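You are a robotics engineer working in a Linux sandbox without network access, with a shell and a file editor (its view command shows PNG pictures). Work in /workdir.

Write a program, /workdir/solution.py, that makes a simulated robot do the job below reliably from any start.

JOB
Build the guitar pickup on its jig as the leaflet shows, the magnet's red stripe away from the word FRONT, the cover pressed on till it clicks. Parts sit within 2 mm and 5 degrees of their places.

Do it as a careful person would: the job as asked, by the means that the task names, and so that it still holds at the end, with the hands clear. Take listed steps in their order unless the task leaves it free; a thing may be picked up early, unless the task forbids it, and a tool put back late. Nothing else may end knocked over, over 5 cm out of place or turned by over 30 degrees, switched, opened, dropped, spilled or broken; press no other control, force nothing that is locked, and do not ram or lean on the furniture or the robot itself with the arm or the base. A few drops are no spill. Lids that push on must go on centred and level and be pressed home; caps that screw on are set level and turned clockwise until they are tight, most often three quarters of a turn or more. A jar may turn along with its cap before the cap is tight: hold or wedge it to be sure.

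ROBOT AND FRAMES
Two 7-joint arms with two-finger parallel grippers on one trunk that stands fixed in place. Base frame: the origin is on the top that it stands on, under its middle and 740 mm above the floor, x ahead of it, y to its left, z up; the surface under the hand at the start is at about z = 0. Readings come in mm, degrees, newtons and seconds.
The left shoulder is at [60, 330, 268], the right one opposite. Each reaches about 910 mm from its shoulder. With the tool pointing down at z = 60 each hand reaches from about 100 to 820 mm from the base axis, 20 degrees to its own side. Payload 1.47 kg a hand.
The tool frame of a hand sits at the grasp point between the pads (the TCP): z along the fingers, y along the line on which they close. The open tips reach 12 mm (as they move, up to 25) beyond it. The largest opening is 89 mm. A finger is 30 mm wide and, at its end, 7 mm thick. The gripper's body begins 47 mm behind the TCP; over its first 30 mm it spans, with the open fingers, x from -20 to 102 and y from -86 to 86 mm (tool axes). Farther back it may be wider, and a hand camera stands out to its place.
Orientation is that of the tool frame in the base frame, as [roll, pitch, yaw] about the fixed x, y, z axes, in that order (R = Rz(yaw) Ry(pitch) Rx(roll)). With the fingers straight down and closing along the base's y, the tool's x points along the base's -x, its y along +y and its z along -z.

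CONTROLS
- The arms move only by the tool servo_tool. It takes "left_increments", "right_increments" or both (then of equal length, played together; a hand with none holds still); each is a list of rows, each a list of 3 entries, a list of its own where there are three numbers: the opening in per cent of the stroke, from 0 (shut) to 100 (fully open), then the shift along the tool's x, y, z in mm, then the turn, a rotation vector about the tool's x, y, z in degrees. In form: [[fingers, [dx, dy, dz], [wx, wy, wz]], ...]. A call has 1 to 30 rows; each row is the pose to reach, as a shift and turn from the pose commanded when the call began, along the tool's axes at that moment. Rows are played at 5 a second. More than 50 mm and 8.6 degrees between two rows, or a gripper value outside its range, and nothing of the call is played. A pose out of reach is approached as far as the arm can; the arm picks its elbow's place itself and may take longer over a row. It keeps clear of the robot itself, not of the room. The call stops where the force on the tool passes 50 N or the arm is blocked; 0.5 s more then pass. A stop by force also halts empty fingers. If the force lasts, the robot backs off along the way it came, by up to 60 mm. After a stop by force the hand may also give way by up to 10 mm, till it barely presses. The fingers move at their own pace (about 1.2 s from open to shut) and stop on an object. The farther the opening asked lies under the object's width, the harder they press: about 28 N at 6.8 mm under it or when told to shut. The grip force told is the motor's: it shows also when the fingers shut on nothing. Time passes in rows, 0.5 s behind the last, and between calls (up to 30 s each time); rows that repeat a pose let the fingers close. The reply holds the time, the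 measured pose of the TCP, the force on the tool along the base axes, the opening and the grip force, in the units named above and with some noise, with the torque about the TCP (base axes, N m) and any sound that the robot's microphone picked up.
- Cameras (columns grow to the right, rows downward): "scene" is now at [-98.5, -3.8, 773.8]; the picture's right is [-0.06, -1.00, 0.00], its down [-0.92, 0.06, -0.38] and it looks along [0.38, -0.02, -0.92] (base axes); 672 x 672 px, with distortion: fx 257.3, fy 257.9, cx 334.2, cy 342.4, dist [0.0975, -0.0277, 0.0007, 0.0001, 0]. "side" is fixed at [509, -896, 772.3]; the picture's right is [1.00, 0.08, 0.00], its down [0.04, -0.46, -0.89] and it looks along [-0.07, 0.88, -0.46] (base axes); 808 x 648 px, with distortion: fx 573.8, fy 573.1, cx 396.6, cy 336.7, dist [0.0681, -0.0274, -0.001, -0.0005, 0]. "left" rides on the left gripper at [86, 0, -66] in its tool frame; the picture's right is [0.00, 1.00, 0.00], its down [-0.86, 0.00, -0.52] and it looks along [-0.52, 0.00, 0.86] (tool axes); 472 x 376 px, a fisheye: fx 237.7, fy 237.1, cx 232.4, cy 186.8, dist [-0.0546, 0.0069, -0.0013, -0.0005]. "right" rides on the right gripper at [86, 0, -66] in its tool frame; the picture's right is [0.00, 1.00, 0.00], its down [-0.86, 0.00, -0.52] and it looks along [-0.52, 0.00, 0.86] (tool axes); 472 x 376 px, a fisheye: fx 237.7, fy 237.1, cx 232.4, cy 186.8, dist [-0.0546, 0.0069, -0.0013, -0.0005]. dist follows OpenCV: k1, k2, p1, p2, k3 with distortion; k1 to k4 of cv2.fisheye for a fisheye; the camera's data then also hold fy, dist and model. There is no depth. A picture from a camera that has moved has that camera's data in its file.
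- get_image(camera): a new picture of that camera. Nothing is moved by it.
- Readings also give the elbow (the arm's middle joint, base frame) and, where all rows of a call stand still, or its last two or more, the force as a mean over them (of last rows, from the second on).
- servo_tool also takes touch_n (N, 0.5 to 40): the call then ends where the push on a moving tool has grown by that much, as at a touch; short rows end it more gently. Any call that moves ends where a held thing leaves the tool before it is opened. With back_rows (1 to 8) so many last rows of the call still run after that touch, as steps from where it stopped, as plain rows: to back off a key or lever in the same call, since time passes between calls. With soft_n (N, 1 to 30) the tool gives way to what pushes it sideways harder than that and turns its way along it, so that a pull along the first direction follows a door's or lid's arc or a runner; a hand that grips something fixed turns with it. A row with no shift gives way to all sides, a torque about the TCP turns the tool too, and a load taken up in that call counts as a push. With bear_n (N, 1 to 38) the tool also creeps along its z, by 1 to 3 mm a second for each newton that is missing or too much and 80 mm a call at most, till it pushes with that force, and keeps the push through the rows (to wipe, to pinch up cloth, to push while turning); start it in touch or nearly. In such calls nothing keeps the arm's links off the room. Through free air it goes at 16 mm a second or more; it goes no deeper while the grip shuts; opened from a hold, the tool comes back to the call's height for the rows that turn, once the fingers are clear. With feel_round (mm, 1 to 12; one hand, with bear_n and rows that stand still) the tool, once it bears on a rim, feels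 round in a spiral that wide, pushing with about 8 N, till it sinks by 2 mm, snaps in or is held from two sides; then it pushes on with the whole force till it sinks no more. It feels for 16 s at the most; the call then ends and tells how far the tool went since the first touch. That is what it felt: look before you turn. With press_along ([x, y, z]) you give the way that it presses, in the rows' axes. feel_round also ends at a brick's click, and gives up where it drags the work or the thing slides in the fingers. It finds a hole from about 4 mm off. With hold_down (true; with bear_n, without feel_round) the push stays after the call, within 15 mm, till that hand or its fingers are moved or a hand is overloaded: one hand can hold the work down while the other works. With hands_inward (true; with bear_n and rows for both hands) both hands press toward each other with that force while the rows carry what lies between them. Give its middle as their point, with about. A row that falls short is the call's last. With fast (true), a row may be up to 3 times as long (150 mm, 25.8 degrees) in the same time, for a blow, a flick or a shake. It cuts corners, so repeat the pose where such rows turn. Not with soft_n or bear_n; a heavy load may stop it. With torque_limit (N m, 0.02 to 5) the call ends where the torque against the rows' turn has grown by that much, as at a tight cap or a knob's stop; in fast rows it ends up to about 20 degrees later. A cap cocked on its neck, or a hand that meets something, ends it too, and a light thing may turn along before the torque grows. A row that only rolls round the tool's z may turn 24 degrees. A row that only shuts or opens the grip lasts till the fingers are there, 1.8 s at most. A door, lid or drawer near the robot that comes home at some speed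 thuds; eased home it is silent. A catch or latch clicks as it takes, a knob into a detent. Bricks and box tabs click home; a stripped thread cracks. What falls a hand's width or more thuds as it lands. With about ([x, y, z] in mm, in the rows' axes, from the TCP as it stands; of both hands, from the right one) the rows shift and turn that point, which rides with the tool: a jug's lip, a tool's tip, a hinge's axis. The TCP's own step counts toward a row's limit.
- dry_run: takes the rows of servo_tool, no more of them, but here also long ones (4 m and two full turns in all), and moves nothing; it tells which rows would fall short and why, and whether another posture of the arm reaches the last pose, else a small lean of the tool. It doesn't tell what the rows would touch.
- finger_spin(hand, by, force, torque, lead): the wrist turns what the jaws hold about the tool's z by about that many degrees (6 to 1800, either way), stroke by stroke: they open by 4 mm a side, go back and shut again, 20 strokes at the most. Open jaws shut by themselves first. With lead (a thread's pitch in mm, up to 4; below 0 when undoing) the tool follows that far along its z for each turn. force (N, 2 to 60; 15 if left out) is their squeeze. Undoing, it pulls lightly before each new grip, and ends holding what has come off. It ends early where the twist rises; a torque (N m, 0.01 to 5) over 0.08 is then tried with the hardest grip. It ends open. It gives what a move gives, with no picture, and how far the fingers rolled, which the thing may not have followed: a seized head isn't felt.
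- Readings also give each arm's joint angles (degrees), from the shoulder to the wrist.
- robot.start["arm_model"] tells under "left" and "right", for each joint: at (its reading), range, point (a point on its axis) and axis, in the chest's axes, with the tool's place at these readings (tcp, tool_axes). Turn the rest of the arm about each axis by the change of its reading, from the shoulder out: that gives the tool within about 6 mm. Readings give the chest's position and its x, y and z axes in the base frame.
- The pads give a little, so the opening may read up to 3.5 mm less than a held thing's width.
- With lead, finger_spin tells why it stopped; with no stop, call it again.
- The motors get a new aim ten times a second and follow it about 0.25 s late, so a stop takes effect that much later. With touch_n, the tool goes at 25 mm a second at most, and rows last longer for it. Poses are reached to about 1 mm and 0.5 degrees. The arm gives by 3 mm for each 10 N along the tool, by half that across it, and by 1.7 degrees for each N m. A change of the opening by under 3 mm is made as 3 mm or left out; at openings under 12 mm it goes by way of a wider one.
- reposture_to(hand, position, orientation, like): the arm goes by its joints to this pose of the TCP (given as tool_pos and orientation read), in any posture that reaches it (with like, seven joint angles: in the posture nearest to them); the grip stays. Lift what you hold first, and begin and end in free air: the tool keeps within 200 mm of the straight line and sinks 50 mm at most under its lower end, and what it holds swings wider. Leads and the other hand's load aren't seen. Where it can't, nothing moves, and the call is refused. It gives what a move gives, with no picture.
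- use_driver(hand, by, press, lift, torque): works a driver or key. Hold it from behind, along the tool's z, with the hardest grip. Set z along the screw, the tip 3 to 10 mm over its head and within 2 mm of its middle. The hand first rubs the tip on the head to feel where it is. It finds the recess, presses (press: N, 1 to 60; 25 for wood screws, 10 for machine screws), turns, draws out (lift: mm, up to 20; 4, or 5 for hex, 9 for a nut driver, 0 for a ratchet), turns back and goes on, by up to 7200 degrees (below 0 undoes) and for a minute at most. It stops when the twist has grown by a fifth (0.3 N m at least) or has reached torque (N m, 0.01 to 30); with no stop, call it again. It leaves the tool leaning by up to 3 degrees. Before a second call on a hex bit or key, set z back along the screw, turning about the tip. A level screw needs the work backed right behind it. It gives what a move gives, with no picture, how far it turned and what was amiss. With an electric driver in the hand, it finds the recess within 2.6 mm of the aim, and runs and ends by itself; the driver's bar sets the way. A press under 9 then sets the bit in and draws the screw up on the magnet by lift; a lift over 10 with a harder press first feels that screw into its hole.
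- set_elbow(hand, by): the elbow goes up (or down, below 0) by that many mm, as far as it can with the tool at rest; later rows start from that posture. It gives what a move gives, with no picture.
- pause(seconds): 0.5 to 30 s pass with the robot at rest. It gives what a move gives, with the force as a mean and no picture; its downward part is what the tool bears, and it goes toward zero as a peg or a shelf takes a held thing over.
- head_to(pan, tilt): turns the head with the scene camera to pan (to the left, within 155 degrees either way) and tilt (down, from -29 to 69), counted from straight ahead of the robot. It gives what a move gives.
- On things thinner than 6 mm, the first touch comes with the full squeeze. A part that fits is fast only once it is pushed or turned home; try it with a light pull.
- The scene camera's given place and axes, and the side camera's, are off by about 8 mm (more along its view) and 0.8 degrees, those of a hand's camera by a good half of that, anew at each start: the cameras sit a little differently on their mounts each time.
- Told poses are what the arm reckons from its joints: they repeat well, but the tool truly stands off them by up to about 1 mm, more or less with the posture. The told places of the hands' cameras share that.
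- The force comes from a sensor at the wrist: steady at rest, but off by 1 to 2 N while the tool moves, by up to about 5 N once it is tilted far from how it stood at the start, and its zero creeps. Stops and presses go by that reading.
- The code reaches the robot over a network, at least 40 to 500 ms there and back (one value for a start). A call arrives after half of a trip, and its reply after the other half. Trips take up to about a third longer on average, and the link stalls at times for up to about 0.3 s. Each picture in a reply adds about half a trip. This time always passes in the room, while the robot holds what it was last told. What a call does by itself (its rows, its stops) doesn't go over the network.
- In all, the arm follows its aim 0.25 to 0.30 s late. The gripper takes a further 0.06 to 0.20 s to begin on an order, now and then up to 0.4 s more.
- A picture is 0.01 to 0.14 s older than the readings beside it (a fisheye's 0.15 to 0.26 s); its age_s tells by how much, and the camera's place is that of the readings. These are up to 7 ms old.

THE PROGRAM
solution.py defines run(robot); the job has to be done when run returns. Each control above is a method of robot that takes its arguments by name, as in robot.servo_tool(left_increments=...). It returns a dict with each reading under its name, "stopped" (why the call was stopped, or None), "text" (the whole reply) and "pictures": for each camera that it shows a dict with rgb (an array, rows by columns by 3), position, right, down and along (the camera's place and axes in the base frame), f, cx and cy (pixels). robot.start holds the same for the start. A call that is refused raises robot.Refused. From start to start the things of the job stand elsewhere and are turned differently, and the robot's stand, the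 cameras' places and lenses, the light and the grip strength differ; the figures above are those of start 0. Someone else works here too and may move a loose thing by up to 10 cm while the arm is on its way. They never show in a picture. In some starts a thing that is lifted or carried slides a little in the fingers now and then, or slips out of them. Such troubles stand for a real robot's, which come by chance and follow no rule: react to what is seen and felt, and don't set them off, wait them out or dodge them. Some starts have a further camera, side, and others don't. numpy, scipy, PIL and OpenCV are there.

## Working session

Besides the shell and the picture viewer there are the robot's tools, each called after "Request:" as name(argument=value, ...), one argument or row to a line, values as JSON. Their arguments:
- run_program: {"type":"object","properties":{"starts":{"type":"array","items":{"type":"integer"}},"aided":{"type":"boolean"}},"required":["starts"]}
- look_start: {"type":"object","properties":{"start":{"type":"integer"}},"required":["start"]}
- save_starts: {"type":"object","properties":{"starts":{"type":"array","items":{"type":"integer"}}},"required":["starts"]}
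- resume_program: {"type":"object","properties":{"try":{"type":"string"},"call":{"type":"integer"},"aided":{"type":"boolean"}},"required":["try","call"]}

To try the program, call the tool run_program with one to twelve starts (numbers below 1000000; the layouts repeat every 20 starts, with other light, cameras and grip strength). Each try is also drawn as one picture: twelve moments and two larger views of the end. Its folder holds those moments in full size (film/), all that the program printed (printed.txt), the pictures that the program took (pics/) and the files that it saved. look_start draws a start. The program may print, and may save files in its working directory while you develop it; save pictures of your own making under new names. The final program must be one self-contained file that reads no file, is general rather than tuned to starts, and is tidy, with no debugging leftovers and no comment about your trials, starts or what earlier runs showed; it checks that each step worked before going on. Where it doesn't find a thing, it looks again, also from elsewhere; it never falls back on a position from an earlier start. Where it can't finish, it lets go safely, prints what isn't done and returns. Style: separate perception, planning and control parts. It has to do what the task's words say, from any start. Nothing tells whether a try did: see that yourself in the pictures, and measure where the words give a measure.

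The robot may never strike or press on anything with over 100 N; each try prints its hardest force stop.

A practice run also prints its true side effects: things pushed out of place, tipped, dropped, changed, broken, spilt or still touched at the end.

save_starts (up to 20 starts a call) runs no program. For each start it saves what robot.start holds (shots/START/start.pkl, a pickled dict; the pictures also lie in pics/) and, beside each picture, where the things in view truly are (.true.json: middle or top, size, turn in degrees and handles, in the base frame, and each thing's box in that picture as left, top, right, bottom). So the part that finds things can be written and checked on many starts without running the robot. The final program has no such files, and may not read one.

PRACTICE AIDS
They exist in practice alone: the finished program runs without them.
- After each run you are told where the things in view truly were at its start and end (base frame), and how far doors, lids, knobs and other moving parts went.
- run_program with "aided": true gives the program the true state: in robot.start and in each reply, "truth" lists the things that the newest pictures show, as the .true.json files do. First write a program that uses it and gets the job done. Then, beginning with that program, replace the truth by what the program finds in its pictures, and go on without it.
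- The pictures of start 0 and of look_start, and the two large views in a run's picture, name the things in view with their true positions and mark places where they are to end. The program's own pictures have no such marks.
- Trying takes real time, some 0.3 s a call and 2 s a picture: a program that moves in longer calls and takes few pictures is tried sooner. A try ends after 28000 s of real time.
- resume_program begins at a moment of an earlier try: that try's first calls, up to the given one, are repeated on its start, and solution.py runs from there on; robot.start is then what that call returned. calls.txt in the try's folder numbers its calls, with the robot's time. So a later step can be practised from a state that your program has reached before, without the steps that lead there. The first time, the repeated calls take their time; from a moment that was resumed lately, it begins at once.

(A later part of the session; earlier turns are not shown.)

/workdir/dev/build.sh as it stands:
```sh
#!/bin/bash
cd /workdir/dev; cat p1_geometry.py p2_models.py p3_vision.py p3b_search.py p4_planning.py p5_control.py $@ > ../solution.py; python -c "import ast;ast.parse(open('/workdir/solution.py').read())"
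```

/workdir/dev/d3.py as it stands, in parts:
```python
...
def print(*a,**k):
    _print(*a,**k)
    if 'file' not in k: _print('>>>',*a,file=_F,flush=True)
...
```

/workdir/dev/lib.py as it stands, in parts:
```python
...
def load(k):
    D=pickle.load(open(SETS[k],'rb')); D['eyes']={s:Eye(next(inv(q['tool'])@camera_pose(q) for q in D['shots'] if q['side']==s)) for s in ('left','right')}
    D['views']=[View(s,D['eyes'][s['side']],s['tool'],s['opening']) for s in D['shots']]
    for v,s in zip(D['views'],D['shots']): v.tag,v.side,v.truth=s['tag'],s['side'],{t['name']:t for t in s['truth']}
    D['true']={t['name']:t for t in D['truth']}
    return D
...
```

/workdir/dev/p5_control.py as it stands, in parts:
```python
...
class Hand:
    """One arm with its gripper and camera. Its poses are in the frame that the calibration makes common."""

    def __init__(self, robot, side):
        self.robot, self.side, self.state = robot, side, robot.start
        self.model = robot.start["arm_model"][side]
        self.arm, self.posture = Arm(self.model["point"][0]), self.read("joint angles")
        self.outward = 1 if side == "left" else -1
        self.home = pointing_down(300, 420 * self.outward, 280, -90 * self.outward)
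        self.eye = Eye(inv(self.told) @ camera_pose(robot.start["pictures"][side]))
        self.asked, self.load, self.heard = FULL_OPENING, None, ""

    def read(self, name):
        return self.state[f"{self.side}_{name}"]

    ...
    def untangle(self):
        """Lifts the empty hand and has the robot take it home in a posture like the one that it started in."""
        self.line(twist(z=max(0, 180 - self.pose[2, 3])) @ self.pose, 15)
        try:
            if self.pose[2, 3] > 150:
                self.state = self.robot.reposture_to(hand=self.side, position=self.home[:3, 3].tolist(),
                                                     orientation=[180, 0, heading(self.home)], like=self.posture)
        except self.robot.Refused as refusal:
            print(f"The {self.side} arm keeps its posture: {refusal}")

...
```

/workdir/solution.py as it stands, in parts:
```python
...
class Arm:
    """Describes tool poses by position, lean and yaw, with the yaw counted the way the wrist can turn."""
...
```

```bash
cd /workdir; grep -h UNTANGLED runs/0[234]*/log.txt | sed -E 's/ +/ /g; s/^\[[^]]*\] UNTANGLED//; s/\[ ?[0-9. -]*\] \[/[/; s/\. / /g' | sort | tr '\n' ' '; echo; python - <<'E'
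import pickle,glob,numpy as np
np.set_printoptions(suppress=True,precision=0,linewidth=200)
for f in sorted(glob.glob('/workdir/shots/*/start.pkl'),key=lambda f:int(f.split('/')[3]))[-9:]:
    st=pickle.load(open(f,'rb'))
    print(f.split('/')[3],*[f"{np.array(st[s+'_tool_pos'])} {np.array(st[s+'_joint angles'])}" for s in ('left','right')])
st=pickle.load(open('/workdir/shots/226/start.pkl','rb'))
for s in ('left','right'):
    m=st['arm_model'][s]; print(s,m['at'],m['point'][0],m['axis'][0],m['range'])
E
```

```text
 left [ -10 -46 -8 145 -6 80 -104.]  left [ -10 -46 -8 145 -6 80 -104.]  left [ -10 -46 -8 146 -6 80 -104.]  left [ -14 -45 -5 146 -4 80 -107.]  left [ -18 -45 -2 145 -2 80 -109.]  left [ 12 -50 -23 145 -17 83 -91.]  left [ 12 -50 -23 145 -17 83 -91.]  left [ 12 -50 -23 145 -18 83 -91.]  left [ 16 -51 -26 144 -20 84 -88.]  left [ 24 -55 -30 144 -24 87 -83.]  left [ 25 -55 -30 144 -24 87 -83.]  left [-127 -99 37 137 51 131 175.]  right [ 24 -55 -30 144 -24 87 -83.]  right [ 7 -49 -19 145 -14 82 -95.]  right [ 9 -49 -20 145 -16 82 -93.] 
12 [358. 158. 332.] [  62.  -29.  -24.  124.  -12.   83. -138.] [ 348. -180.  329.] [  61.  -34.  -24.  128.  -13.   84. -138.]
13 [368. 134. 339.] [  61.  -24.  -23.  120.   -9.   82. -138.] [ 414. -206.  284.] [  80.  -33.  -48.  126.  -24.   78. -138.]
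14 [367. 136. 338.] [  61.  -25.  -23.  121.  -10.   82. -138.] [ 411. -213.  322.] [  79.  -34.  -46.  121.  -24.   84. -139.]
15 [432. 165. 294.] [  40.  -14.  -14.  121.   -4.   73. -153.] [ 419. -197.  283.] [  80.  -31.  -49.  126.  -23.   77. -139.]
16 [416. 204. 306.] [  84.  -35.  -50.  122.  -26.   83. -136.] [ 375. -114.  296.] [  57.  -20.  -19.  125.   -7.   74. -139.]
17 [453. 251. 285.] [  74.  -27.  -52.  122.  -22.   76. -149.] [ 377. -107.  345.] [  49.  -18.  -12.  116.   -4.   82. -142.]
18 [468. 438. 260.] [-67. -16.  47. 122.  12.  69. 155.] [386. -65. 298.] [  38.  -11.    1.  117.    0.   74. -141.]
19 [400. 234. 328.] [  36.  -26.  -16.  124.   -7.   81. -157.] [ 438. -150.  269.] [  83.  -19.  -52.  122.  -15.   71. -142.]
226 [287. 660. 256.] [-34. -15. -20. 127.  -5.  67. 129.] [384. -79. 287.] [  42.  -13.   -4.  121.   -1.   72. -141.]
left [-34.03, -15.16, -19.51, 127.16, -5.44, 67.23, 129.15] [60.0, 330.0, 0.0] [0.0, 0.0, -1.0] [[-175.0, 175.0], [-116.0, 118.0], [-175.0, 175.0], [-3.0, 181.0], [-175.0, 175.0], [-95.0, 178.0], [-175.0, 175.0]]
right [41.83, -13.12, -3.55, 120.95, -0.97, 72.23, -141.31] [60.0, -330.0, 0.0] [0.0, 0.0, 1.0] [[-175.0, 175.0], [-116.0, 118.0], [-175.0, 175.0], [-3.0, 181.0], [-175.0, 175.0], [-95.0, 178.0], [-175.0, 175.0]]
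```

```bash
cd /workdir; grep -c "meet the other arm" runs/0[34]*/log.txt | grep -v ':0' | tr '\n' ' '; echo; grep -c "dry run fails" runs/04[278]*/log.txt | grep -v ':0' | sed 's/runs\///; s/\/log.txt//' | tr '\n' ' '; echo; for r in 042_start202 048_start222; do grep "dry run fails" runs/$r/log.txt | sed -E 's/ +/ /g' | grep -o -E "\(row [0-9]+: [^;]*" | sed -E 's/row [0-9]+: //' | sort | uniq -c | sort -rn | head -4; grep -m1 "dry run fails" runs/$r/log.txt | sed -E 's/ +/ /g' | cut -c1-170; done; grep -h "dry run fails" runs/0[34]*/log.txt | sed -E 's/ +/ /g' | grep -E "[0-9] \[ ?(29[0-9]|30[0-9])\. -?4[12][0-9]\. 2[78]" | sed -E 's/.*\] (\[[^]]*\]) (left|right) :.*/\2 \1/; s/\. / /g' | sort | uniq -c | sort -rn | head -20 | tr '\n' ' '
for s in 220 221 223 224; do echo; echo == $s; grep -B3 ">>> Trying again: \(the cover does\|the magnet does\|the fingers met\|the cream bobbin has\)" runs/048_start$s/log.txt | sed -E 's/ +/ /g' | grep -E "offset|confirm|lower" | cut -c1-170; done; grep -E "offset magnet" runs/048_start226/log.txt | sed -E 's/ +/ /g' | cut -c1-170
```

```text
runs/033_start42/log.txt:53 runs/034_start56/log.txt:8 runs/036_start42/log.txt:4 runs/036_start62/log.txt:13 runs/042_start202/log.txt:197 runs/048_start222/log.txt:8 runs/048_start226/log.txt:1120 
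042_start202:203 042_start205:5 047_start218:4 047_start219:5 048_start222:69 048_start226:2110 
    197 (the arm would meet the other arm
      4 (the arm would meet the robot's body
      2 (joint 1 at its end (1 is at the shoulder)
[69 247s] dry run fails right 2 [151. 182. 80. 0. 0. 130.] [157. 174. 195. 0. -0. 130.] [107. 23. -29. 116. 16. 44. -61.] right : row 1 (row 1: the arm would meet the oth
     61 (the arm would meet the robot's body
      8 (the arm would meet the other arm
[71 207s] dry run fails right 2 [169. 187. 96. 0. -0. -35.] [123. 229. 54. -2. 20. 186.] [132. 38. -62. 111. 40. 56. 86.] right : row 4, 5, 6, 7 (row 4: the arm would mee
    990 left [-127 -99 37 137 51 131 175.]      22 right [ 65 -82 -41 140 -45 112 -53.]      17 right [ 92 -102 -34 136 -52 136 -32.]      15 left [ 68 -86 -41 140 -46 115 -50.]      15 left [ 59 -78 -42 140 -43 108 -57.]      15 left [ 53 -72 -40 141 -40 103 -62.]      15 left [ 24 -55 -30 144 -24 87 -83.]      11 right [ 64 -83 -41 140 -45 112 -53.]      11 right [ 128 50 -158 145 17 83 -130.]       9 right [ 44 -66 -39 142 -35 96 -69.]       9 right [ 126 50 -157 145 18 83 -131.] 
== 220
[353 598s] offset cover True [55, 56] [ 0.72 -0.19 2.55 0. 0.38 0.14] [0.84, 0.91] [0.31 0.27] true [245.0, 39.0, 46.0] y90.0 t0

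== 221
[229 414s] confirm cream bobbin False 43 [ 200. -123.1 9. 0. 0. -78.5] 0.06 true [257.0, -164.0, 15.0] y96.0 t0

== 223
[148 275s] offset magnet True [26, 27] [-0.04 0.27 1.86 1.03 -2.84 -0.84] [0.9, 0.95] [0.75 0.34] true [295.0, 88.0, 41.0] y-91.0 t4

== 224
[194 384s] confirm black bobbin True 37 [ 404.1 -24.4 9.1 -12.1 -12.5 -144.9] 0.61 true [414.0, -19.0, 12.0] y36.0 t16
[197 386s] lower True [ 0.22 0.26 -3.88 0.08 0.22 0.04] [-0.7 0.4 3.5] 65.9
[278 433s] offset magnet True [39, 40] [ 0.9 -0.04 0.15 1.82 2.68 -1.59] [0.96, 0.96] [0.4 0.12] true [295.0, 40.0, 39.0] y-90.0 t0
[296 462s] offset magnet True [45, 46] [ 0.78 -0.24 0.34 0.29 0.23 -0.1 ] [0.96, 0.88] [0.15 0.7 ] true [295.0, 40.0, 39.0] y-90.0 t0
```

```bash
cd /workdir/dev; python - <<'E'
s=open('p5_control.py').read()
s=s.replace('''Its poses are in the frame that the calibration makes common."""

''','''Its poses are in the frame that the calibration makes common."""

    ELBOW_UP = [-20, -45, 0, 145, 0, 80, -110]

''')
s=s.replace('''self.arm, self.posture = Arm(self.model["point"][0]), self.read("joint angles")''','''self.arm = Arm(self.model["point"][0])''')
s=s.replace('''take it home in a posture like the one that it started in."""''','''take it home in the plain posture, with the elbow up."""''')
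s=s.replace("like=self.posture)","like=self.ELBOW_UP)")
open('p5_control.py','w').write(s)
E
grep -n "posture" p5_control.py; ./build.sh; awk 'length>120' ../solution.py | wc -l; cp ../solution.py final_v5.py; ./build.sh d3.py
```

```text
102:        """Lifts the empty hand and has the robot take it home in the plain posture, with the elbow up."""
106:                self.state = self.robot.reposture_to(hand=self.side, position=self.home[:3, 3].tolist(),
109:            print(f"The {self.side} arm keeps its posture: {refusal}")
0
```

Request:
run_program(
  starts=[226,230,233,234,235,236,237,238,239,240],
  aided=true,
)

```text
start 226: the program ran to its end; ended at 525 s after 337 calls; force stops 0; side effects: none; picture: runs/050_start226/film.png
truly, at the start (base frame, mm): pickup baseplate middle [257.0, 217.0, 20.0], turned 145.0 degrees; bar magnet middle [340.0, 180.0, 20.0], turned 90.0 degrees; black coil bobbin middle [445.0, 166.0, 6.0], turned 53.0 degrees; cream coil bobbin middle [170.0, -75.0, 11.0], turned -147.0 degrees; pickup cover middle [281.0, -130.0, 19.0], turned -29.0 degrees; red patch plug middle [205.0, 608.0, 7.0], turned -90.0 degrees; red pedal lead middle [314.0, 587.0, 4.0]; red patch plug middle [205.0, 566.0, 7.0], turned -90.0 degrees; blue patch plug middle [205.0, 524.0, 7.0], turned -90.0 degrees; blue pedal lead middle [314.0, 503.0, 4.0]; guitar pickup leaflet middle [607.0, -14.0, 133.0], turned -88.0 degrees; pickup jig middle [295.0, 40.0, 22.0], turned -90.0 degrees; blue patch plug middle [205.0, 482.0, 7.0], turned -90.0 degrees; pickup work board middle [295.0, 40.0, 9.0], turned -90.0 degrees
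truly, at the end (base frame, mm): pickup baseplate middle [295.0, 40.0, 38.0], turned -90.0 degrees; bar magnet middle [295.0, 40.0, 39.0], turned -90.0 degrees; black coil bobbin middle [287.0, 40.0, 47.0], turned 90.0 degrees; cream coil bobbin middle [303.0, 39.0, 47.0], turned -90.0 degrees; pickup cover middle [295.0, 40.0, 45.0], turned -90.0 degrees; yellow pedal lead middle [314.0, -423.0, 4.0]; yellow patch plug middle [205.0, -402.0, 7.0], turned -90.0 degrees; yellow patch plug middle [205.0, -444.0, 7.0], turned -90.0 degrees; green pedal lead middle [314.0, -507.0, 4.0]; blue pedal lead middle [314.0, 503.0, 4.0]; green patch plug middle [205.0, -486.0, 7.0], turned -90.0 degrees; blue patch plug middle [205.0, 482.0, 7.0], turned -90.0 degrees; blue patch plug middle [205.0, 524.0, 7.0], turned -90.0 degrees; green patch plug middle [205.0, -528.0, 7.0], turned -90.0 degrees; red patch plug middle [205.0, 566.0, 7.0], turned -90.0 degrees; red pedal lead middle [314.0, 587.0, 4.0]
Trying again: the black bobbin has been moved.
The pickup is built, and its cover has clicked.

start 230: the program ran to its end; ended at 613 s after 356 calls; force stops 0; side effects: none; picture: runs/050_start230/film.png
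truly, at the start (base frame, mm): pickup baseplate middle [174.0, 37.0, 16.0], turned -24.0 degrees; bar magnet middle [340.0, 130.0, 20.0], turned 90.0 degrees; black coil bobbin middle [436.0, -181.0, 6.0], turned 171.0 degrees; cream coil bobbin middle [180.0, -44.0, 12.0], turned -115.0 degrees; pickup cover middle [302.0, -196.0, 19.0], turned -76.0 degrees; guitar pickup leaflet middle [579.0, -15.0, 133.0], turned -91.0 degrees; pickup jig middle [295.0, -10.0, 22.0], turned -90.0 degrees; pickup work board middle [295.0, -10.0, 9.0], turned -90.0 degrees; yellow pedal lead middle [314.0, -473.0, 4.0]
truly, at the end (base frame, mm): pickup baseplate middle [295.0, -10.0, 38.0], turned -90.0 degrees; bar magnet middle [295.0, -10.0, 39.0], turned -91.0 degrees; black coil bobbin middle [287.0, -10.0, 47.0], turned -90.0 degrees; cream coil bobbin middle [303.0, -10.0, 47.0], turned 90.0 degrees; pickup cover middle [295.0, -10.0, 45.0], turned -90.0 degrees; blue pedal lead middle [314.0, 453.0, 4.0]; yellow pedal lead middle [314.0, -473.0, 4.0]; blue patch plug middle [205.0, 432.0, 7.0], turned -90.0 degrees; yellow patch plug middle [205.0, -452.0, 7.0], turned -90.0 degrees; blue patch plug middle [205.0, 474.0, 7.0], turned -90.0 degrees; yellow patch plug middle [205.0, -494.0, 7.0], turned -90.0 degrees; red pedal lead middle [314.0, 537.0, 4.0]; red patch plug middle [205.0, 516.0, 7.0], turned -90.0 degrees; green patch plug middle [205.0, -536.0, 7.0], turned -90.0 degrees; green pedal lead middle [314.0, -557.0, 4.0]; red patch plug middle [205.0, 558.0, 7.0], turned -90.0 degrees
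truly, parts that move: drum pad set volume knob turns from 0 (shut) to 270 (open) degrees: 0 at the start, 0 to 0 on the way, 0 at the end; drum pad set power switch turns from 0 (shut) to 36 (open) degrees: -0 at the start, -0 to -0 on the way, -0 at the end
Trying again: the left hand did not get through (stopped in row 14 (left hand): the held thing left the tool; the commanded pose is now the measured one).
The pickup is built, and its cover has clicked.

start 233: the program ran to its end; ended at 689 s after 453 calls; force stops 0; side effects: none; picture: runs/050_start233/film.png
truly, at the start (base frame, mm): pickup baseplate middle [145.0, 38.0, 16.0], turned -38.0 degrees; bar magnet middle [290.0, 180.0, 20.0], turned 90.0 degrees; black coil bobbin middle [316.0, -150.0, 15.0], turned 84.0 degrees; cream coil bobbin middle [120.0, -72.0, 11.0], turned -41.0 degrees; pickup cover middle [252.0, -153.0, 19.0], turned -116.0 degrees; guitar pickup leaflet middle [516.0, 34.0, 133.0], turned -96.0 degrees; pickup jig middle [245.0, 40.0, 22.0], turned -90.0 degrees; pickup work board middle [245.0, 40.0, 9.0], turned -90.0 degrees; yellow pedal lead middle [264.0, -423.0, 4.0]; yellow patch plug middle [155.0, -402.0, 7.0], turned -90.0 degrees; yellow patch plug middle [155.0, -444.0, 7.0], turned -90.0 degrees
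truly, at the end (base frame, mm): pickup baseplate middle [245.0, 40.0, 38.0], turned -90.0 degrees; bar magnet middle [245.0, 40.0, 39.0], turned -90.0 degrees; black coil bobbin middle [237.0, 40.0, 47.0], turned 89.0 degrees; cream coil bobbin middle [253.0, 39.0, 47.0], turned -91.0 degrees; pickup cover middle [245.0, 40.0, 45.0], turned -89.0 degrees; yellow pedal lead middle [264.0, -423.0, 4.0]; green pedal lead middle [264.0, -507.0, 4.0]; blue pedal lead middle [264.0, 503.0, 4.0]; yellow patch plug middle [155.0, -402.0, 7.0], turned -90.0 degrees; yellow patch plug middle [155.0, -444.0, 7.0], turned -90.0 degrees; green patch plug middle [155.0, -486.0, 7.0], turned -90.0 degrees; blue patch plug middle [155.0, 482.0, 7.0], turned -90.0 degrees; blue patch plug middle [155.0, 524.0, 7.0], turned -90.0 degrees; green patch plug middle [155.0, -528.0, 7.0], turned -90.0 degrees; red pedal lead middle [264.0, 587.0, 4.0]; red patch plug middle [155.0, 566.0, 7.0], turned -90.0 degrees
truly, parts that move: drum pad set volume knob turns from 0 (shut) to 270 (open) degrees: 0 at the start, 0 to 0 on the way, 0 at the end
Trying again: the left hand did not get through (stopped in row 6 (left hand): the held thing left the tool; the commanded pose is now the measured one).
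The pickup is built, and its cover has clicked.

start 234: the program ran to its end; ended at 551 s after 367 calls; force stops 0; side effects: none; picture: runs/050_start234/film.png
truly, at the start (base frame, mm): pickup baseplate middle [87.0, 71.0, 16.0], turned 22.0 degrees; bar magnet middle [240.0, 180.0, 20.0], turned 90.0 degrees; black coil bobbin middle [355.0, -38.0, 6.0], turned -110.0 degrees; cream coil bobbin middle [145.0, -133.0, 15.0], turned -107.0 degrees; pickup cover middle [193.0, -100.0, 19.0], turned -90.0 degrees; guitar pickup leaflet middle [493.0, -16.0, 133.0], turned -89.0 degrees; pickup jig middle [195.0, 40.0, 22.0], turned -90.0 degrees; pickup work board middle [195.0, 40.0, 9.0], turned -90.0 degrees; drum pad set volume knob middle [711.0, -220.0, 84.0], turned to 0.0 degrees (shut 0.0, open 270.0)
truly, at the end (base frame, mm): pickup baseplate middle [195.0, 40.0, 38.0], turned 90.0 degrees; bar magnet middle [196.0, 40.0, 39.0], turned -90.0 degrees; black coil bobbin middle [188.0, 40.0, 47.0], turned 90.0 degrees; cream coil bobbin middle [204.0, 40.0, 47.0], turned 90.0 degrees; pickup cover middle [195.0, 40.0, 45.0], turned -91.0 degrees; yellow pedal lead middle [214.0, -423.0, 4.0]; blue pedal lead middle [214.0, 503.0, 4.0]; green pedal lead middle [214.0, -507.0, 4.0]; yellow patch plug middle [105.0, -402.0, 7.0], turned -90.0 degrees; yellow patch plug middle [105.0, -444.0, 7.0], turned -90.0 degrees; red pedal lead middle [214.0, 587.0, 4.0]; blue patch plug middle [105.0, 482.0, 7.0], turned -90.0 degrees; green patch plug middle [105.0, -486.0, 7.0], turned -90.0 degrees; blue patch plug middle [105.0, 524.0, 7.0], turned -90.0 degrees; green patch plug middle [105.0, -528.0, 7.0], turned -90.0 degrees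; red patch plug middle [105.0, 566.0, 7.0], turned -90.0 degrees
truly, parts that move: drum pad set volume knob turns from 0 (shut) to 270 (open) degrees: 0 at the start, 0 to 0 on the way, 0 at the end
The pickup is built, and its cover has clicked.

start 235: the program ran to its end; ended at 465 s after 328 calls; force stops 0; side effects: none; picture: runs/050_start235/film.png
truly, at the start (base frame, mm): pickup baseplate middle [161.0, 25.0, 16.0], turned -33.0 degrees; bar magnet middle [340.0, 130.0, 20.0], turned 90.0 degrees; black coil bobbin middle [456.0, -62.0, 6.0], turned -176.0 degrees; cream coil bobbin middle [209.0, -82.0, 15.0], turned 106.0 degrees; pickup cover middle [305.0, -188.0, 19.0], turned 26.0 degrees; pickup jig middle [295.0, -10.0, 22.0], turned -90.0 degrees; pickup work board middle [295.0, -10.0, 9.0], turned -90.0 degrees; guitar pickup leaflet middle [605.0, -37.0, 133.0], turned -92.0 degrees; yellow pedal lead middle [314.0, -473.0, 4.0]; yellow patch plug middle [205.0, -452.0, 7.0], turned -90.0 degrees
truly, at the end (base frame, mm): pickup baseplate middle [295.0, -11.0, 38.0], turned -90.0 degrees; bar magnet middle [295.0, -11.0, 39.0], turned -90.0 degrees; black coil bobbin middle [287.0, -10.0, 47.0], turned -90.0 degrees; cream coil bobbin middle [303.0, -11.0, 47.0], turned 90.0 degrees; pickup cover middle [295.0, -11.0, 45.0], turned -89.0 degrees; blue pedal lead middle [314.0, 453.0, 4.0]; yellow pedal lead middle [314.0, -473.0, 4.0]; blue patch plug middle [205.0, 432.0, 7.0], turned -90.0 degrees; yellow patch plug middle [205.0, -452.0, 7.0], turned -90.0 degrees; blue patch plug middle [205.0, 474.0, 7.0], turned -90.0 degrees; yellow patch plug middle [205.0, -494.0, 7.0], turned -90.0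 degrees; red pedal lead middle [314.0, 537.0, 4.0]; red patch plug middle [205.0, 516.0, 7.0], turned -90.0 degrees; green patch plug middle [205.0, -536.0, 7.0], turned -90.0 degrees; green pedal lead middle [314.0, -557.0, 4.0]; red patch plug middle [205.0, 558.0, 7.0], turned -90.0 degrees
Trying again: the cover has been moved.
The pickup is built, and its cover has clicked.

start 236: the program ran to its end; ended at 542 s after 381 calls; force stops 0; side effects: none; picture: runs/050_start236/film.png
truly, at the start (base frame, mm): pickup baseplate middle [161.0, 232.0, 11.0], turned 63.0 degrees; bar magnet middle [340.0, 180.0, 20.0], turned 90.0 degrees; black coil bobbin middle [454.0, -50.0, 6.0], turned -133.0 degrees; cream coil bobbin middle [157.0, -154.0, 6.0], turned 118.0 degrees; pickup cover middle [285.0, -153.0, 19.0], turned 6.0 degrees; guitar pickup leaflet middle [604.0, -11.0, 133.0], turned -91.0 degrees; pickup jig middle [295.0, 40.0, 22.0], turned -90.0 degrees; pickup work board middle [295.0, 40.0, 9.0], turned -90.0 degrees; yellow pedal lead middle [314.0, -423.0, 4.0]; yellow patch plug middle [205.0, -402.0, 7.0], turned -90.0 degrees; yellow patch plug middle [205.0, -444.0, 7.0], turned -90.0 degrees; green pedal lead middle [314.0, -507.0, 4.0]; drum pad set volume knob middle [811.0, -220.0, 84.0], turned to 0.0 degrees (shut 0.0, open 270.0)
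truly, at the end (base frame, mm): pickup baseplate middle [295.0, 40.0, 38.0], turned 90.0 degrees; bar magnet middle [295.0, 40.0, 39.0], turned -90.0 degrees; black coil bobbin middle [287.0, 40.0, 47.0], turned -90.0 degrees; cream coil bobbin middle [303.0, 40.0, 47.0], turned -90.0 degrees; pickup cover middle [295.0, 40.0, 45.0], turned 90.0 degrees; yellow pedal lead middle [314.0, -423.0, 4.0]; yellow patch plug middle [205.0, -402.0, 7.0], turned -90.0 degrees; yellow patch plug middle [205.0, -444.0, 7.0], turned -90.0 degrees; blue pedal lead middle [314.0, 503.0, 4.0]; green pedal lead middle [314.0, -507.0, 4.0]; blue patch plug middle [205.0, 482.0, 7.0], turned -90.0 degrees; green patch plug middle [205.0, -486.0, 7.0], turned -90.0 degrees; blue patch plug middle [205.0, 524.0, 7.0], turned -90.0 degrees; green patch plug middle [205.0, -528.0, 7.0], turned -90.0 degrees; red patch plug middle [205.0, 566.0, 7.0], turned -90.0 degrees; red pedal lead middle [314.0, 587.0, 4.0]
truly, parts that move: drum pad set volume knob turns from 0 (shut) to 270 (open) degrees: 0 at the start, 0 to 0 on the way, 0 at the end
Trying again: the baseplate has been moved.
The pickup is built, and its cover has clicked.

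start 237: the program ran to its end; ended at 490 s after 329 calls; force stops 0; side effects: none; picture: runs/050_start237/film.png
truly, at the start (base frame, mm): pickup baseplate middle [270.0, 139.0, 20.0], turned 179.0 degrees; bar magnet middle [340.0, 180.0, 20.0], turned 90.0 degrees; black coil bobbin middle [421.0, -154.0, 11.0], turned 45.0 degrees; cream coil bobbin middle [200.0, 72.0, 15.0], turned -169.0 degrees; pickup cover middle [293.0, -100.0, 19.0], turned -90.0 degrees; guitar pickup leaflet middle [580.0, 98.0, 133.0], turned -89.0 degrees; pickup jig middle [295.0, 40.0, 22.0], turned -90.0 degrees; pickup work board middle [295.0, 40.0, 9.0], turned -90.0 degrees; blue pedal lead middle [314.0, 503.0, 4.0]; yellow pedal lead middle [314.0, -423.0, 4.0]
truly, at the end (base frame, mm): pickup baseplate middle [295.0, 39.0, 38.0], turned -90.0 degrees; bar magnet middle [295.0, 39.0, 39.0], turned -89.0 degrees; black coil bobbin middle [288.0, 39.0, 47.0], turned 90.0 degrees; cream coil bobbin middle [303.0, 39.0, 47.0], turned -90.0 degrees; pickup cover middle [295.0, 39.0, 45.0], turned -90.0 degrees; yellow pedal lead middle [314.0, -423.0, 4.0]; yellow patch plug middle [205.0, -402.0, 7.0], turned -90.0 degrees; yellow patch plug middle [205.0, -444.0, 7.0], turned -90.0 degrees; blue pedal lead middle [314.0, 503.0, 4.0]; green pedal lead middle [314.0, -507.0, 4.0]; blue patch plug middle [205.0, 482.0, 7.0], turned -90.0 degrees; green patch plug middle [205.0, -486.0, 7.0], turned -90.0 degrees; blue patch plug middle [205.0, 524.0, 7.0], turned -90.0 degrees; green patch plug middle [205.0, -528.0, 7.0], turned -90.0 degrees; red patch plug middle [205.0, 566.0, 7.0], turned -90.0 degrees; red pedal lead middle [314.0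, 587.0, 4.0]
truly, parts that move: drum pad set volume knob turns from 0 (shut) to 270 (open) degrees: 0 at the start, 0 to 0 on the way, 0 at the end
The pickup is built, and its cover has clicked.

start 238: the program ran to its end; ended at 457 s after 329 calls; force stops 0; side effects: none; picture: runs/050_start238/film.png
truly, at the start (base frame, mm): pickup baseplate middle [220.0, -69.0, 20.0], turned 174.0 degrees; bar magnet middle [340.0, 230.0, 20.0], turned 90.0 degrees; black coil bobbin middle [404.0, 213.0, 15.0], turned -1.0 degrees; cream coil bobbin middle [161.0, 219.0, 6.0], turned -98.0 degrees; pickup cover middle [317.0, -100.0, 19.0], turned 145.0 degrees; guitar pickup leaflet middle [593.0, 94.0, 133.0], turned -85.0 degrees; pickup jig middle [295.0, 90.0, 22.0], turned -90.0 degrees; red patch plug middle [205.0, 658.0, 7.0], turned -90.0 degrees; red patch plug middle [205.0, 616.0, 7.0], turned -90.0 degrees; pickup work board middle [295.0, 90.0, 9.0], turned -90.0 degrees; red pedal lead middle [314.0, 637.0, 4.0]; blue patch plug middle [205.0, 574.0, 7.0], turned -90.0 degrees; blue pedal lead middle [314.0, 553.0, 4.0]; blue patch plug middle [205.0, 532.0, 7.0], turned -90.0 degrees; drum pad set volume knob middle [811.0, -170.0, 84.0], turned to 0.0 degrees (shut 0.0, open 270.0)
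truly, at the end (base frame, mm): pickup baseplate middle [295.0, 90.0, 38.0], turned 90.0 degrees; bar magnet middle [295.0, 90.0, 39.0], turned -90.0 degrees; black coil bobbin middle [288.0, 90.0, 47.0], turned 90.0 degrees; cream coil bobbin middle [303.0, 90.0, 47.0], turned -90.0 degrees; pickup cover middle [295.0, 90.0, 45.0], turned -89.0 degrees; green pedal lead middle [314.0, -457.0, 4.0]; yellow pedal lead middle [314.0, -373.0, 4.0]; green patch plug middle [205.0, -436.0, 7.0], turned -90.0 degrees; yellow patch plug middle [205.0, -394.0, 7.0], turned -90.0 degrees; green patch plug middle [205.0, -478.0, 7.0], turned -90.0 degrees; yellow patch plug middle [205.0, -352.0, 7.0], turned -90.0 degrees; blue patch plug middle [205.0, 532.0, 7.0], turned -90.0 degrees; blue pedal lead middle [314.0, 553.0, 4.0]; blue patch plug middle [205.0, 574.0, 7.0], turned -90.0 degrees; red patch plug middle [205.0, 616.0, 7.0], turned -90.0 degrees; red pedal lead middle [314.0, 637.0, 4.0]
truly, parts that move: drum pad set volume knob turns from 0 (shut) to 270 (open) degrees: 0 at the start, 0 to 0 on the way, 0 at the end; teal box left side turns from 90 (shut) to 0 (open) degrees: 0 at the start, 0 to 0 on the way, 0 at the end; teal box left front ear turns from 90 (shut) to 0 (open) degrees: -0 at the start, -0 to -0 on the way, -0 at the end
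The pickup is built, and its cover has clicked.

start 239: the program ran to its end; ended at 457 s after 297 calls; force stops 0; side effects: none; picture: runs/050_start239/film.png
truly, at the start (base frame, mm): pickup baseplate middle [157.0, 96.0, 11.0], turned -85.0 degrees; bar magnet middle [340.0, 130.0, 20.0], turned 90.0 degrees; black coil bobbin middle [446.0, 56.0, 6.0], turned 145.0 degrees; cream coil bobbin middle [201.0, -10.0, 15.0], turned -123.0 degrees; pickup cover middle [293.0, -150.0, 19.0], turned -90.0 degrees; guitar pickup leaflet middle [600.0, 64.0, 133.0], turned -90.0 degrees; pickup jig middle [295.0, -10.0, 22.0], turned -90.0 degrees; pickup work board middle [295.0, -10.0, 9.0], turned -90.0 degrees; blue pedal lead middle [314.0, 453.0, 4.0]; blue patch plug middle [205.0, 432.0, 7.0], turned -90.0 degrees
truly, at the end (base frame, mm): pickup baseplate middle [295.0, -10.0, 38.0], turned -90.0 degrees; bar magnet middle [295.0, -10.0, 39.0], turned -90.0 degrees; black coil bobbin middle [287.0, -10.0, 47.0], turned 90.0 degrees; cream coil bobbin middle [302.0, -11.0, 47.0], turned -90.0 degrees; pickup cover middle [295.0, -10.0, 45.0], turned -90.0 degrees; blue pedal lead middle [314.0, 453.0, 4.0]; yellow pedal lead middle [314.0, -473.0, 4.0]; blue patch plug middle [205.0, 432.0, 7.0], turned -90.0 degrees; yellow patch plug middle [205.0, -452.0, 7.0], turned -90.0 degrees; blue patch plug middle [205.0, 474.0, 7.0], turned -90.0 degrees; yellow patch plug middle [205.0, -494.0, 7.0], turned -90.0 degrees; red pedal lead middle [314.0, 537.0, 4.0]; red patch plug middle [205.0, 516.0, 7.0], turned -90.0 degrees; green patch plug middle [205.0, -536.0, 7.0], turned -90.0 degrees; green pedal lead middle [314.0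, -557.0, 4.0]; red patch plug middle [205.0, 558.0, 7.0], turned -90.0 degrees
The pickup is built, and its cover has clicked.

start 240: the program ran to its end; ended at 627 s after 458 calls; force stops 0; side effects: none; picture: runs/050_start240/film.png
truly, at the start (base frame, mm): pickup baseplate middle [106.0, 44.0, 16.0], turned -9.0 degrees; bar magnet middle [290.0, 180.0, 20.0], turned 90.0 degrees; black coil bobbin middle [393.0, -1.0, 6.0], turned -63.0 degrees; cream coil bobbin middle [122.0, -39.0, 10.0], turned 69.0 degrees; pickup cover middle [259.0, -136.0, 19.0], turned 103.0 degrees; guitar pickup leaflet middle [544.0, -56.0, 133.0], turned -87.0 degrees; pickup jig middle [245.0, 40.0, 22.0], turned -90.0 degrees; pickup work board middle [245.0, 40.0, 9.0], turned -90.0 degrees
truly, at the end (base frame, mm): pickup baseplate middle [245.0, 41.0, 38.0], turned 90.0 degrees; bar magnet middle [245.0, 41.0, 39.0], turned -90.0 degrees; black coil bobbin middle [238.0, 41.0, 47.0], turned 91.0 degrees; cream coil bobbin middle [254.0, 41.0, 47.0], turned 91.0 degrees; pickup cover middle [245.0, 41.0, 45.0], turned 91.0 degrees; yellow pedal lead middle [264.0, -423.0, 4.0]; blue pedal lead middle [264.0, 503.0, 4.0]; green pedal lead middle [264.0, -507.0, 4.0]; yellow patch plug middle [155.0, -402.0, 7.0], turned -90.0 degrees; yellow patch plug middle [155.0, -444.0, 7.0], turned -90.0 degrees; blue patch plug middle [155.0, 482.0, 7.0], turned -90.0 degrees; green patch plug middle [155.0, -486.0, 7.0], turned -90.0 degrees; blue patch plug middle [155.0, 524.0, 7.0], turned -90.0 degrees; green patch plug middle [155.0, -528.0, 7.0], turned -90.0 degrees; red pedal lead middle [264.0, 587.0, 4.0]; red patch plug middle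 [155.0, 566.0, 7.0], turned -90.0 degrees
truly, parts that move: teal box left front ear turns from 90 (shut) to 0 (open) degrees: -0 at the start, -0 to -0 on the way, -0 at the end
The pickup is built, and its cover has clicked.
```

```bash
cd /workdir/dev && ls && cat build.sh && grep -h UNTANGLED ../runs/050_*/log.txt | head; wc -l p*.py
```

```text
ba.py
build.sh
c109.pkl
c20.pkl
c_a.txt
cal.pkl
cal4.pkl
cal4b.pkl
cases18.pkl
cl.py
colours.pkl
cov.py
cov_baseplate.pkl
cov_black.pkl
cov_cover.pkl
cov_cream.pkl
cov_magnet.pkl
cov_magnet_old.pkl
d1.py
d2.py
d3.py
d4.py
d5.py
d6.py
d7.py
d8.py
d_a.txt
drops.py
drops_baseplate.pkl
drops_black.pkl
drops_cover.pkl
drops_cream.pkl
drops_magnet.pkl
e1.py
e2.py
e3.py
e4.py
e5.py
e6.py
e7.py
e8.py
e9.py
final_v1.py
final_v2.py
final_v3.py
final_v4.py
final_v5.py
fk.py
lg.py
lib.py
lib0.py
m1.py
m2.py
m3.py
m4.py
mkres.py
mont.py
old2
old3
old4
old5
p1_geometry.py
p2_models.py
p3_vision.py
p3b_search.py
p4_planning.py
p5_control.py
poses.pkl
q1.py
q2.py
rb.py
ref0.pkl
ref1.pkl
rows13.pkl
s1.py
s10.py
s11.py
s12.py
s13.py
s14.py
s15.py
s16.py
s17.py
s18.py
s19.py
s2.py
s20.py
s21.py
s22.py
s23.py
s24.py
s25.py
s26.py
s27.py
s3.py
s4.py
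s5.py
s6.py
s7.py
s8.py
s9.py
sm.py
sx.py
t1.py
t10.py
t11.py
t12.py
t13.py
t14.py
t15.py
t16.py
t17.py
t18.py
t19.py
t2.py
t20.py
t21.py
t22.py
t3.py
t4.py
t5.py
t6.py
t7.py
t8.py
t9.py
tw0.pkl
tw1.pkl
u1.py
u10.py
u11.py
u12.py
u13.py
u2.py
u3.py
u4.py
u5.py
u6.py
u7.py
u7a.txt
u7b.txt
u8.py
u8a.txt
u8b.txt
u9.py
vis.py
w1.py
w2.py
w3.py
w4.py
w5.py
x_hand.py
#!/bin/bash
cd /workdir/dev; cat p1_geometry.py p2_models.py p3_vision.py p3b_search.py p4_planning.py p5_control.py $@ > ../solution.py; python -c "import ast;ast.parse(open('/workdir/solution.py').read())"
[229 497s] UNTANGLED left [301.  420.3 280.2 180.    0.2 -89.9] [ -18.  -45.   -2.  146.   -1.   80. -109.]
[189 344s] UNTANGLED left [ 299.7  420.7  280.5 -179.8    0.   -89.8] [ -18.  -45.   -2.  146.   -1.   80. -109.]
[295 519s] UNTANGLED left [ 299.7  420.3  280.3 -179.8   -0.1  -89.9] [ -18.  -45.   -2.  146.   -1.   80. -109.]
[223 439s] UNTANGLED left [300.8 420.1 280.2 180.    0.1 -90. ] [ -18.  -45.   -2.  146.   -1.   80. -109.]
  194 p1_geometry.py
  205 p2_models.py
  190 p3_vision.py
  484 p3b_search.py
  293 p4_planning.py
  514 p5_control.py
 1880 total
```

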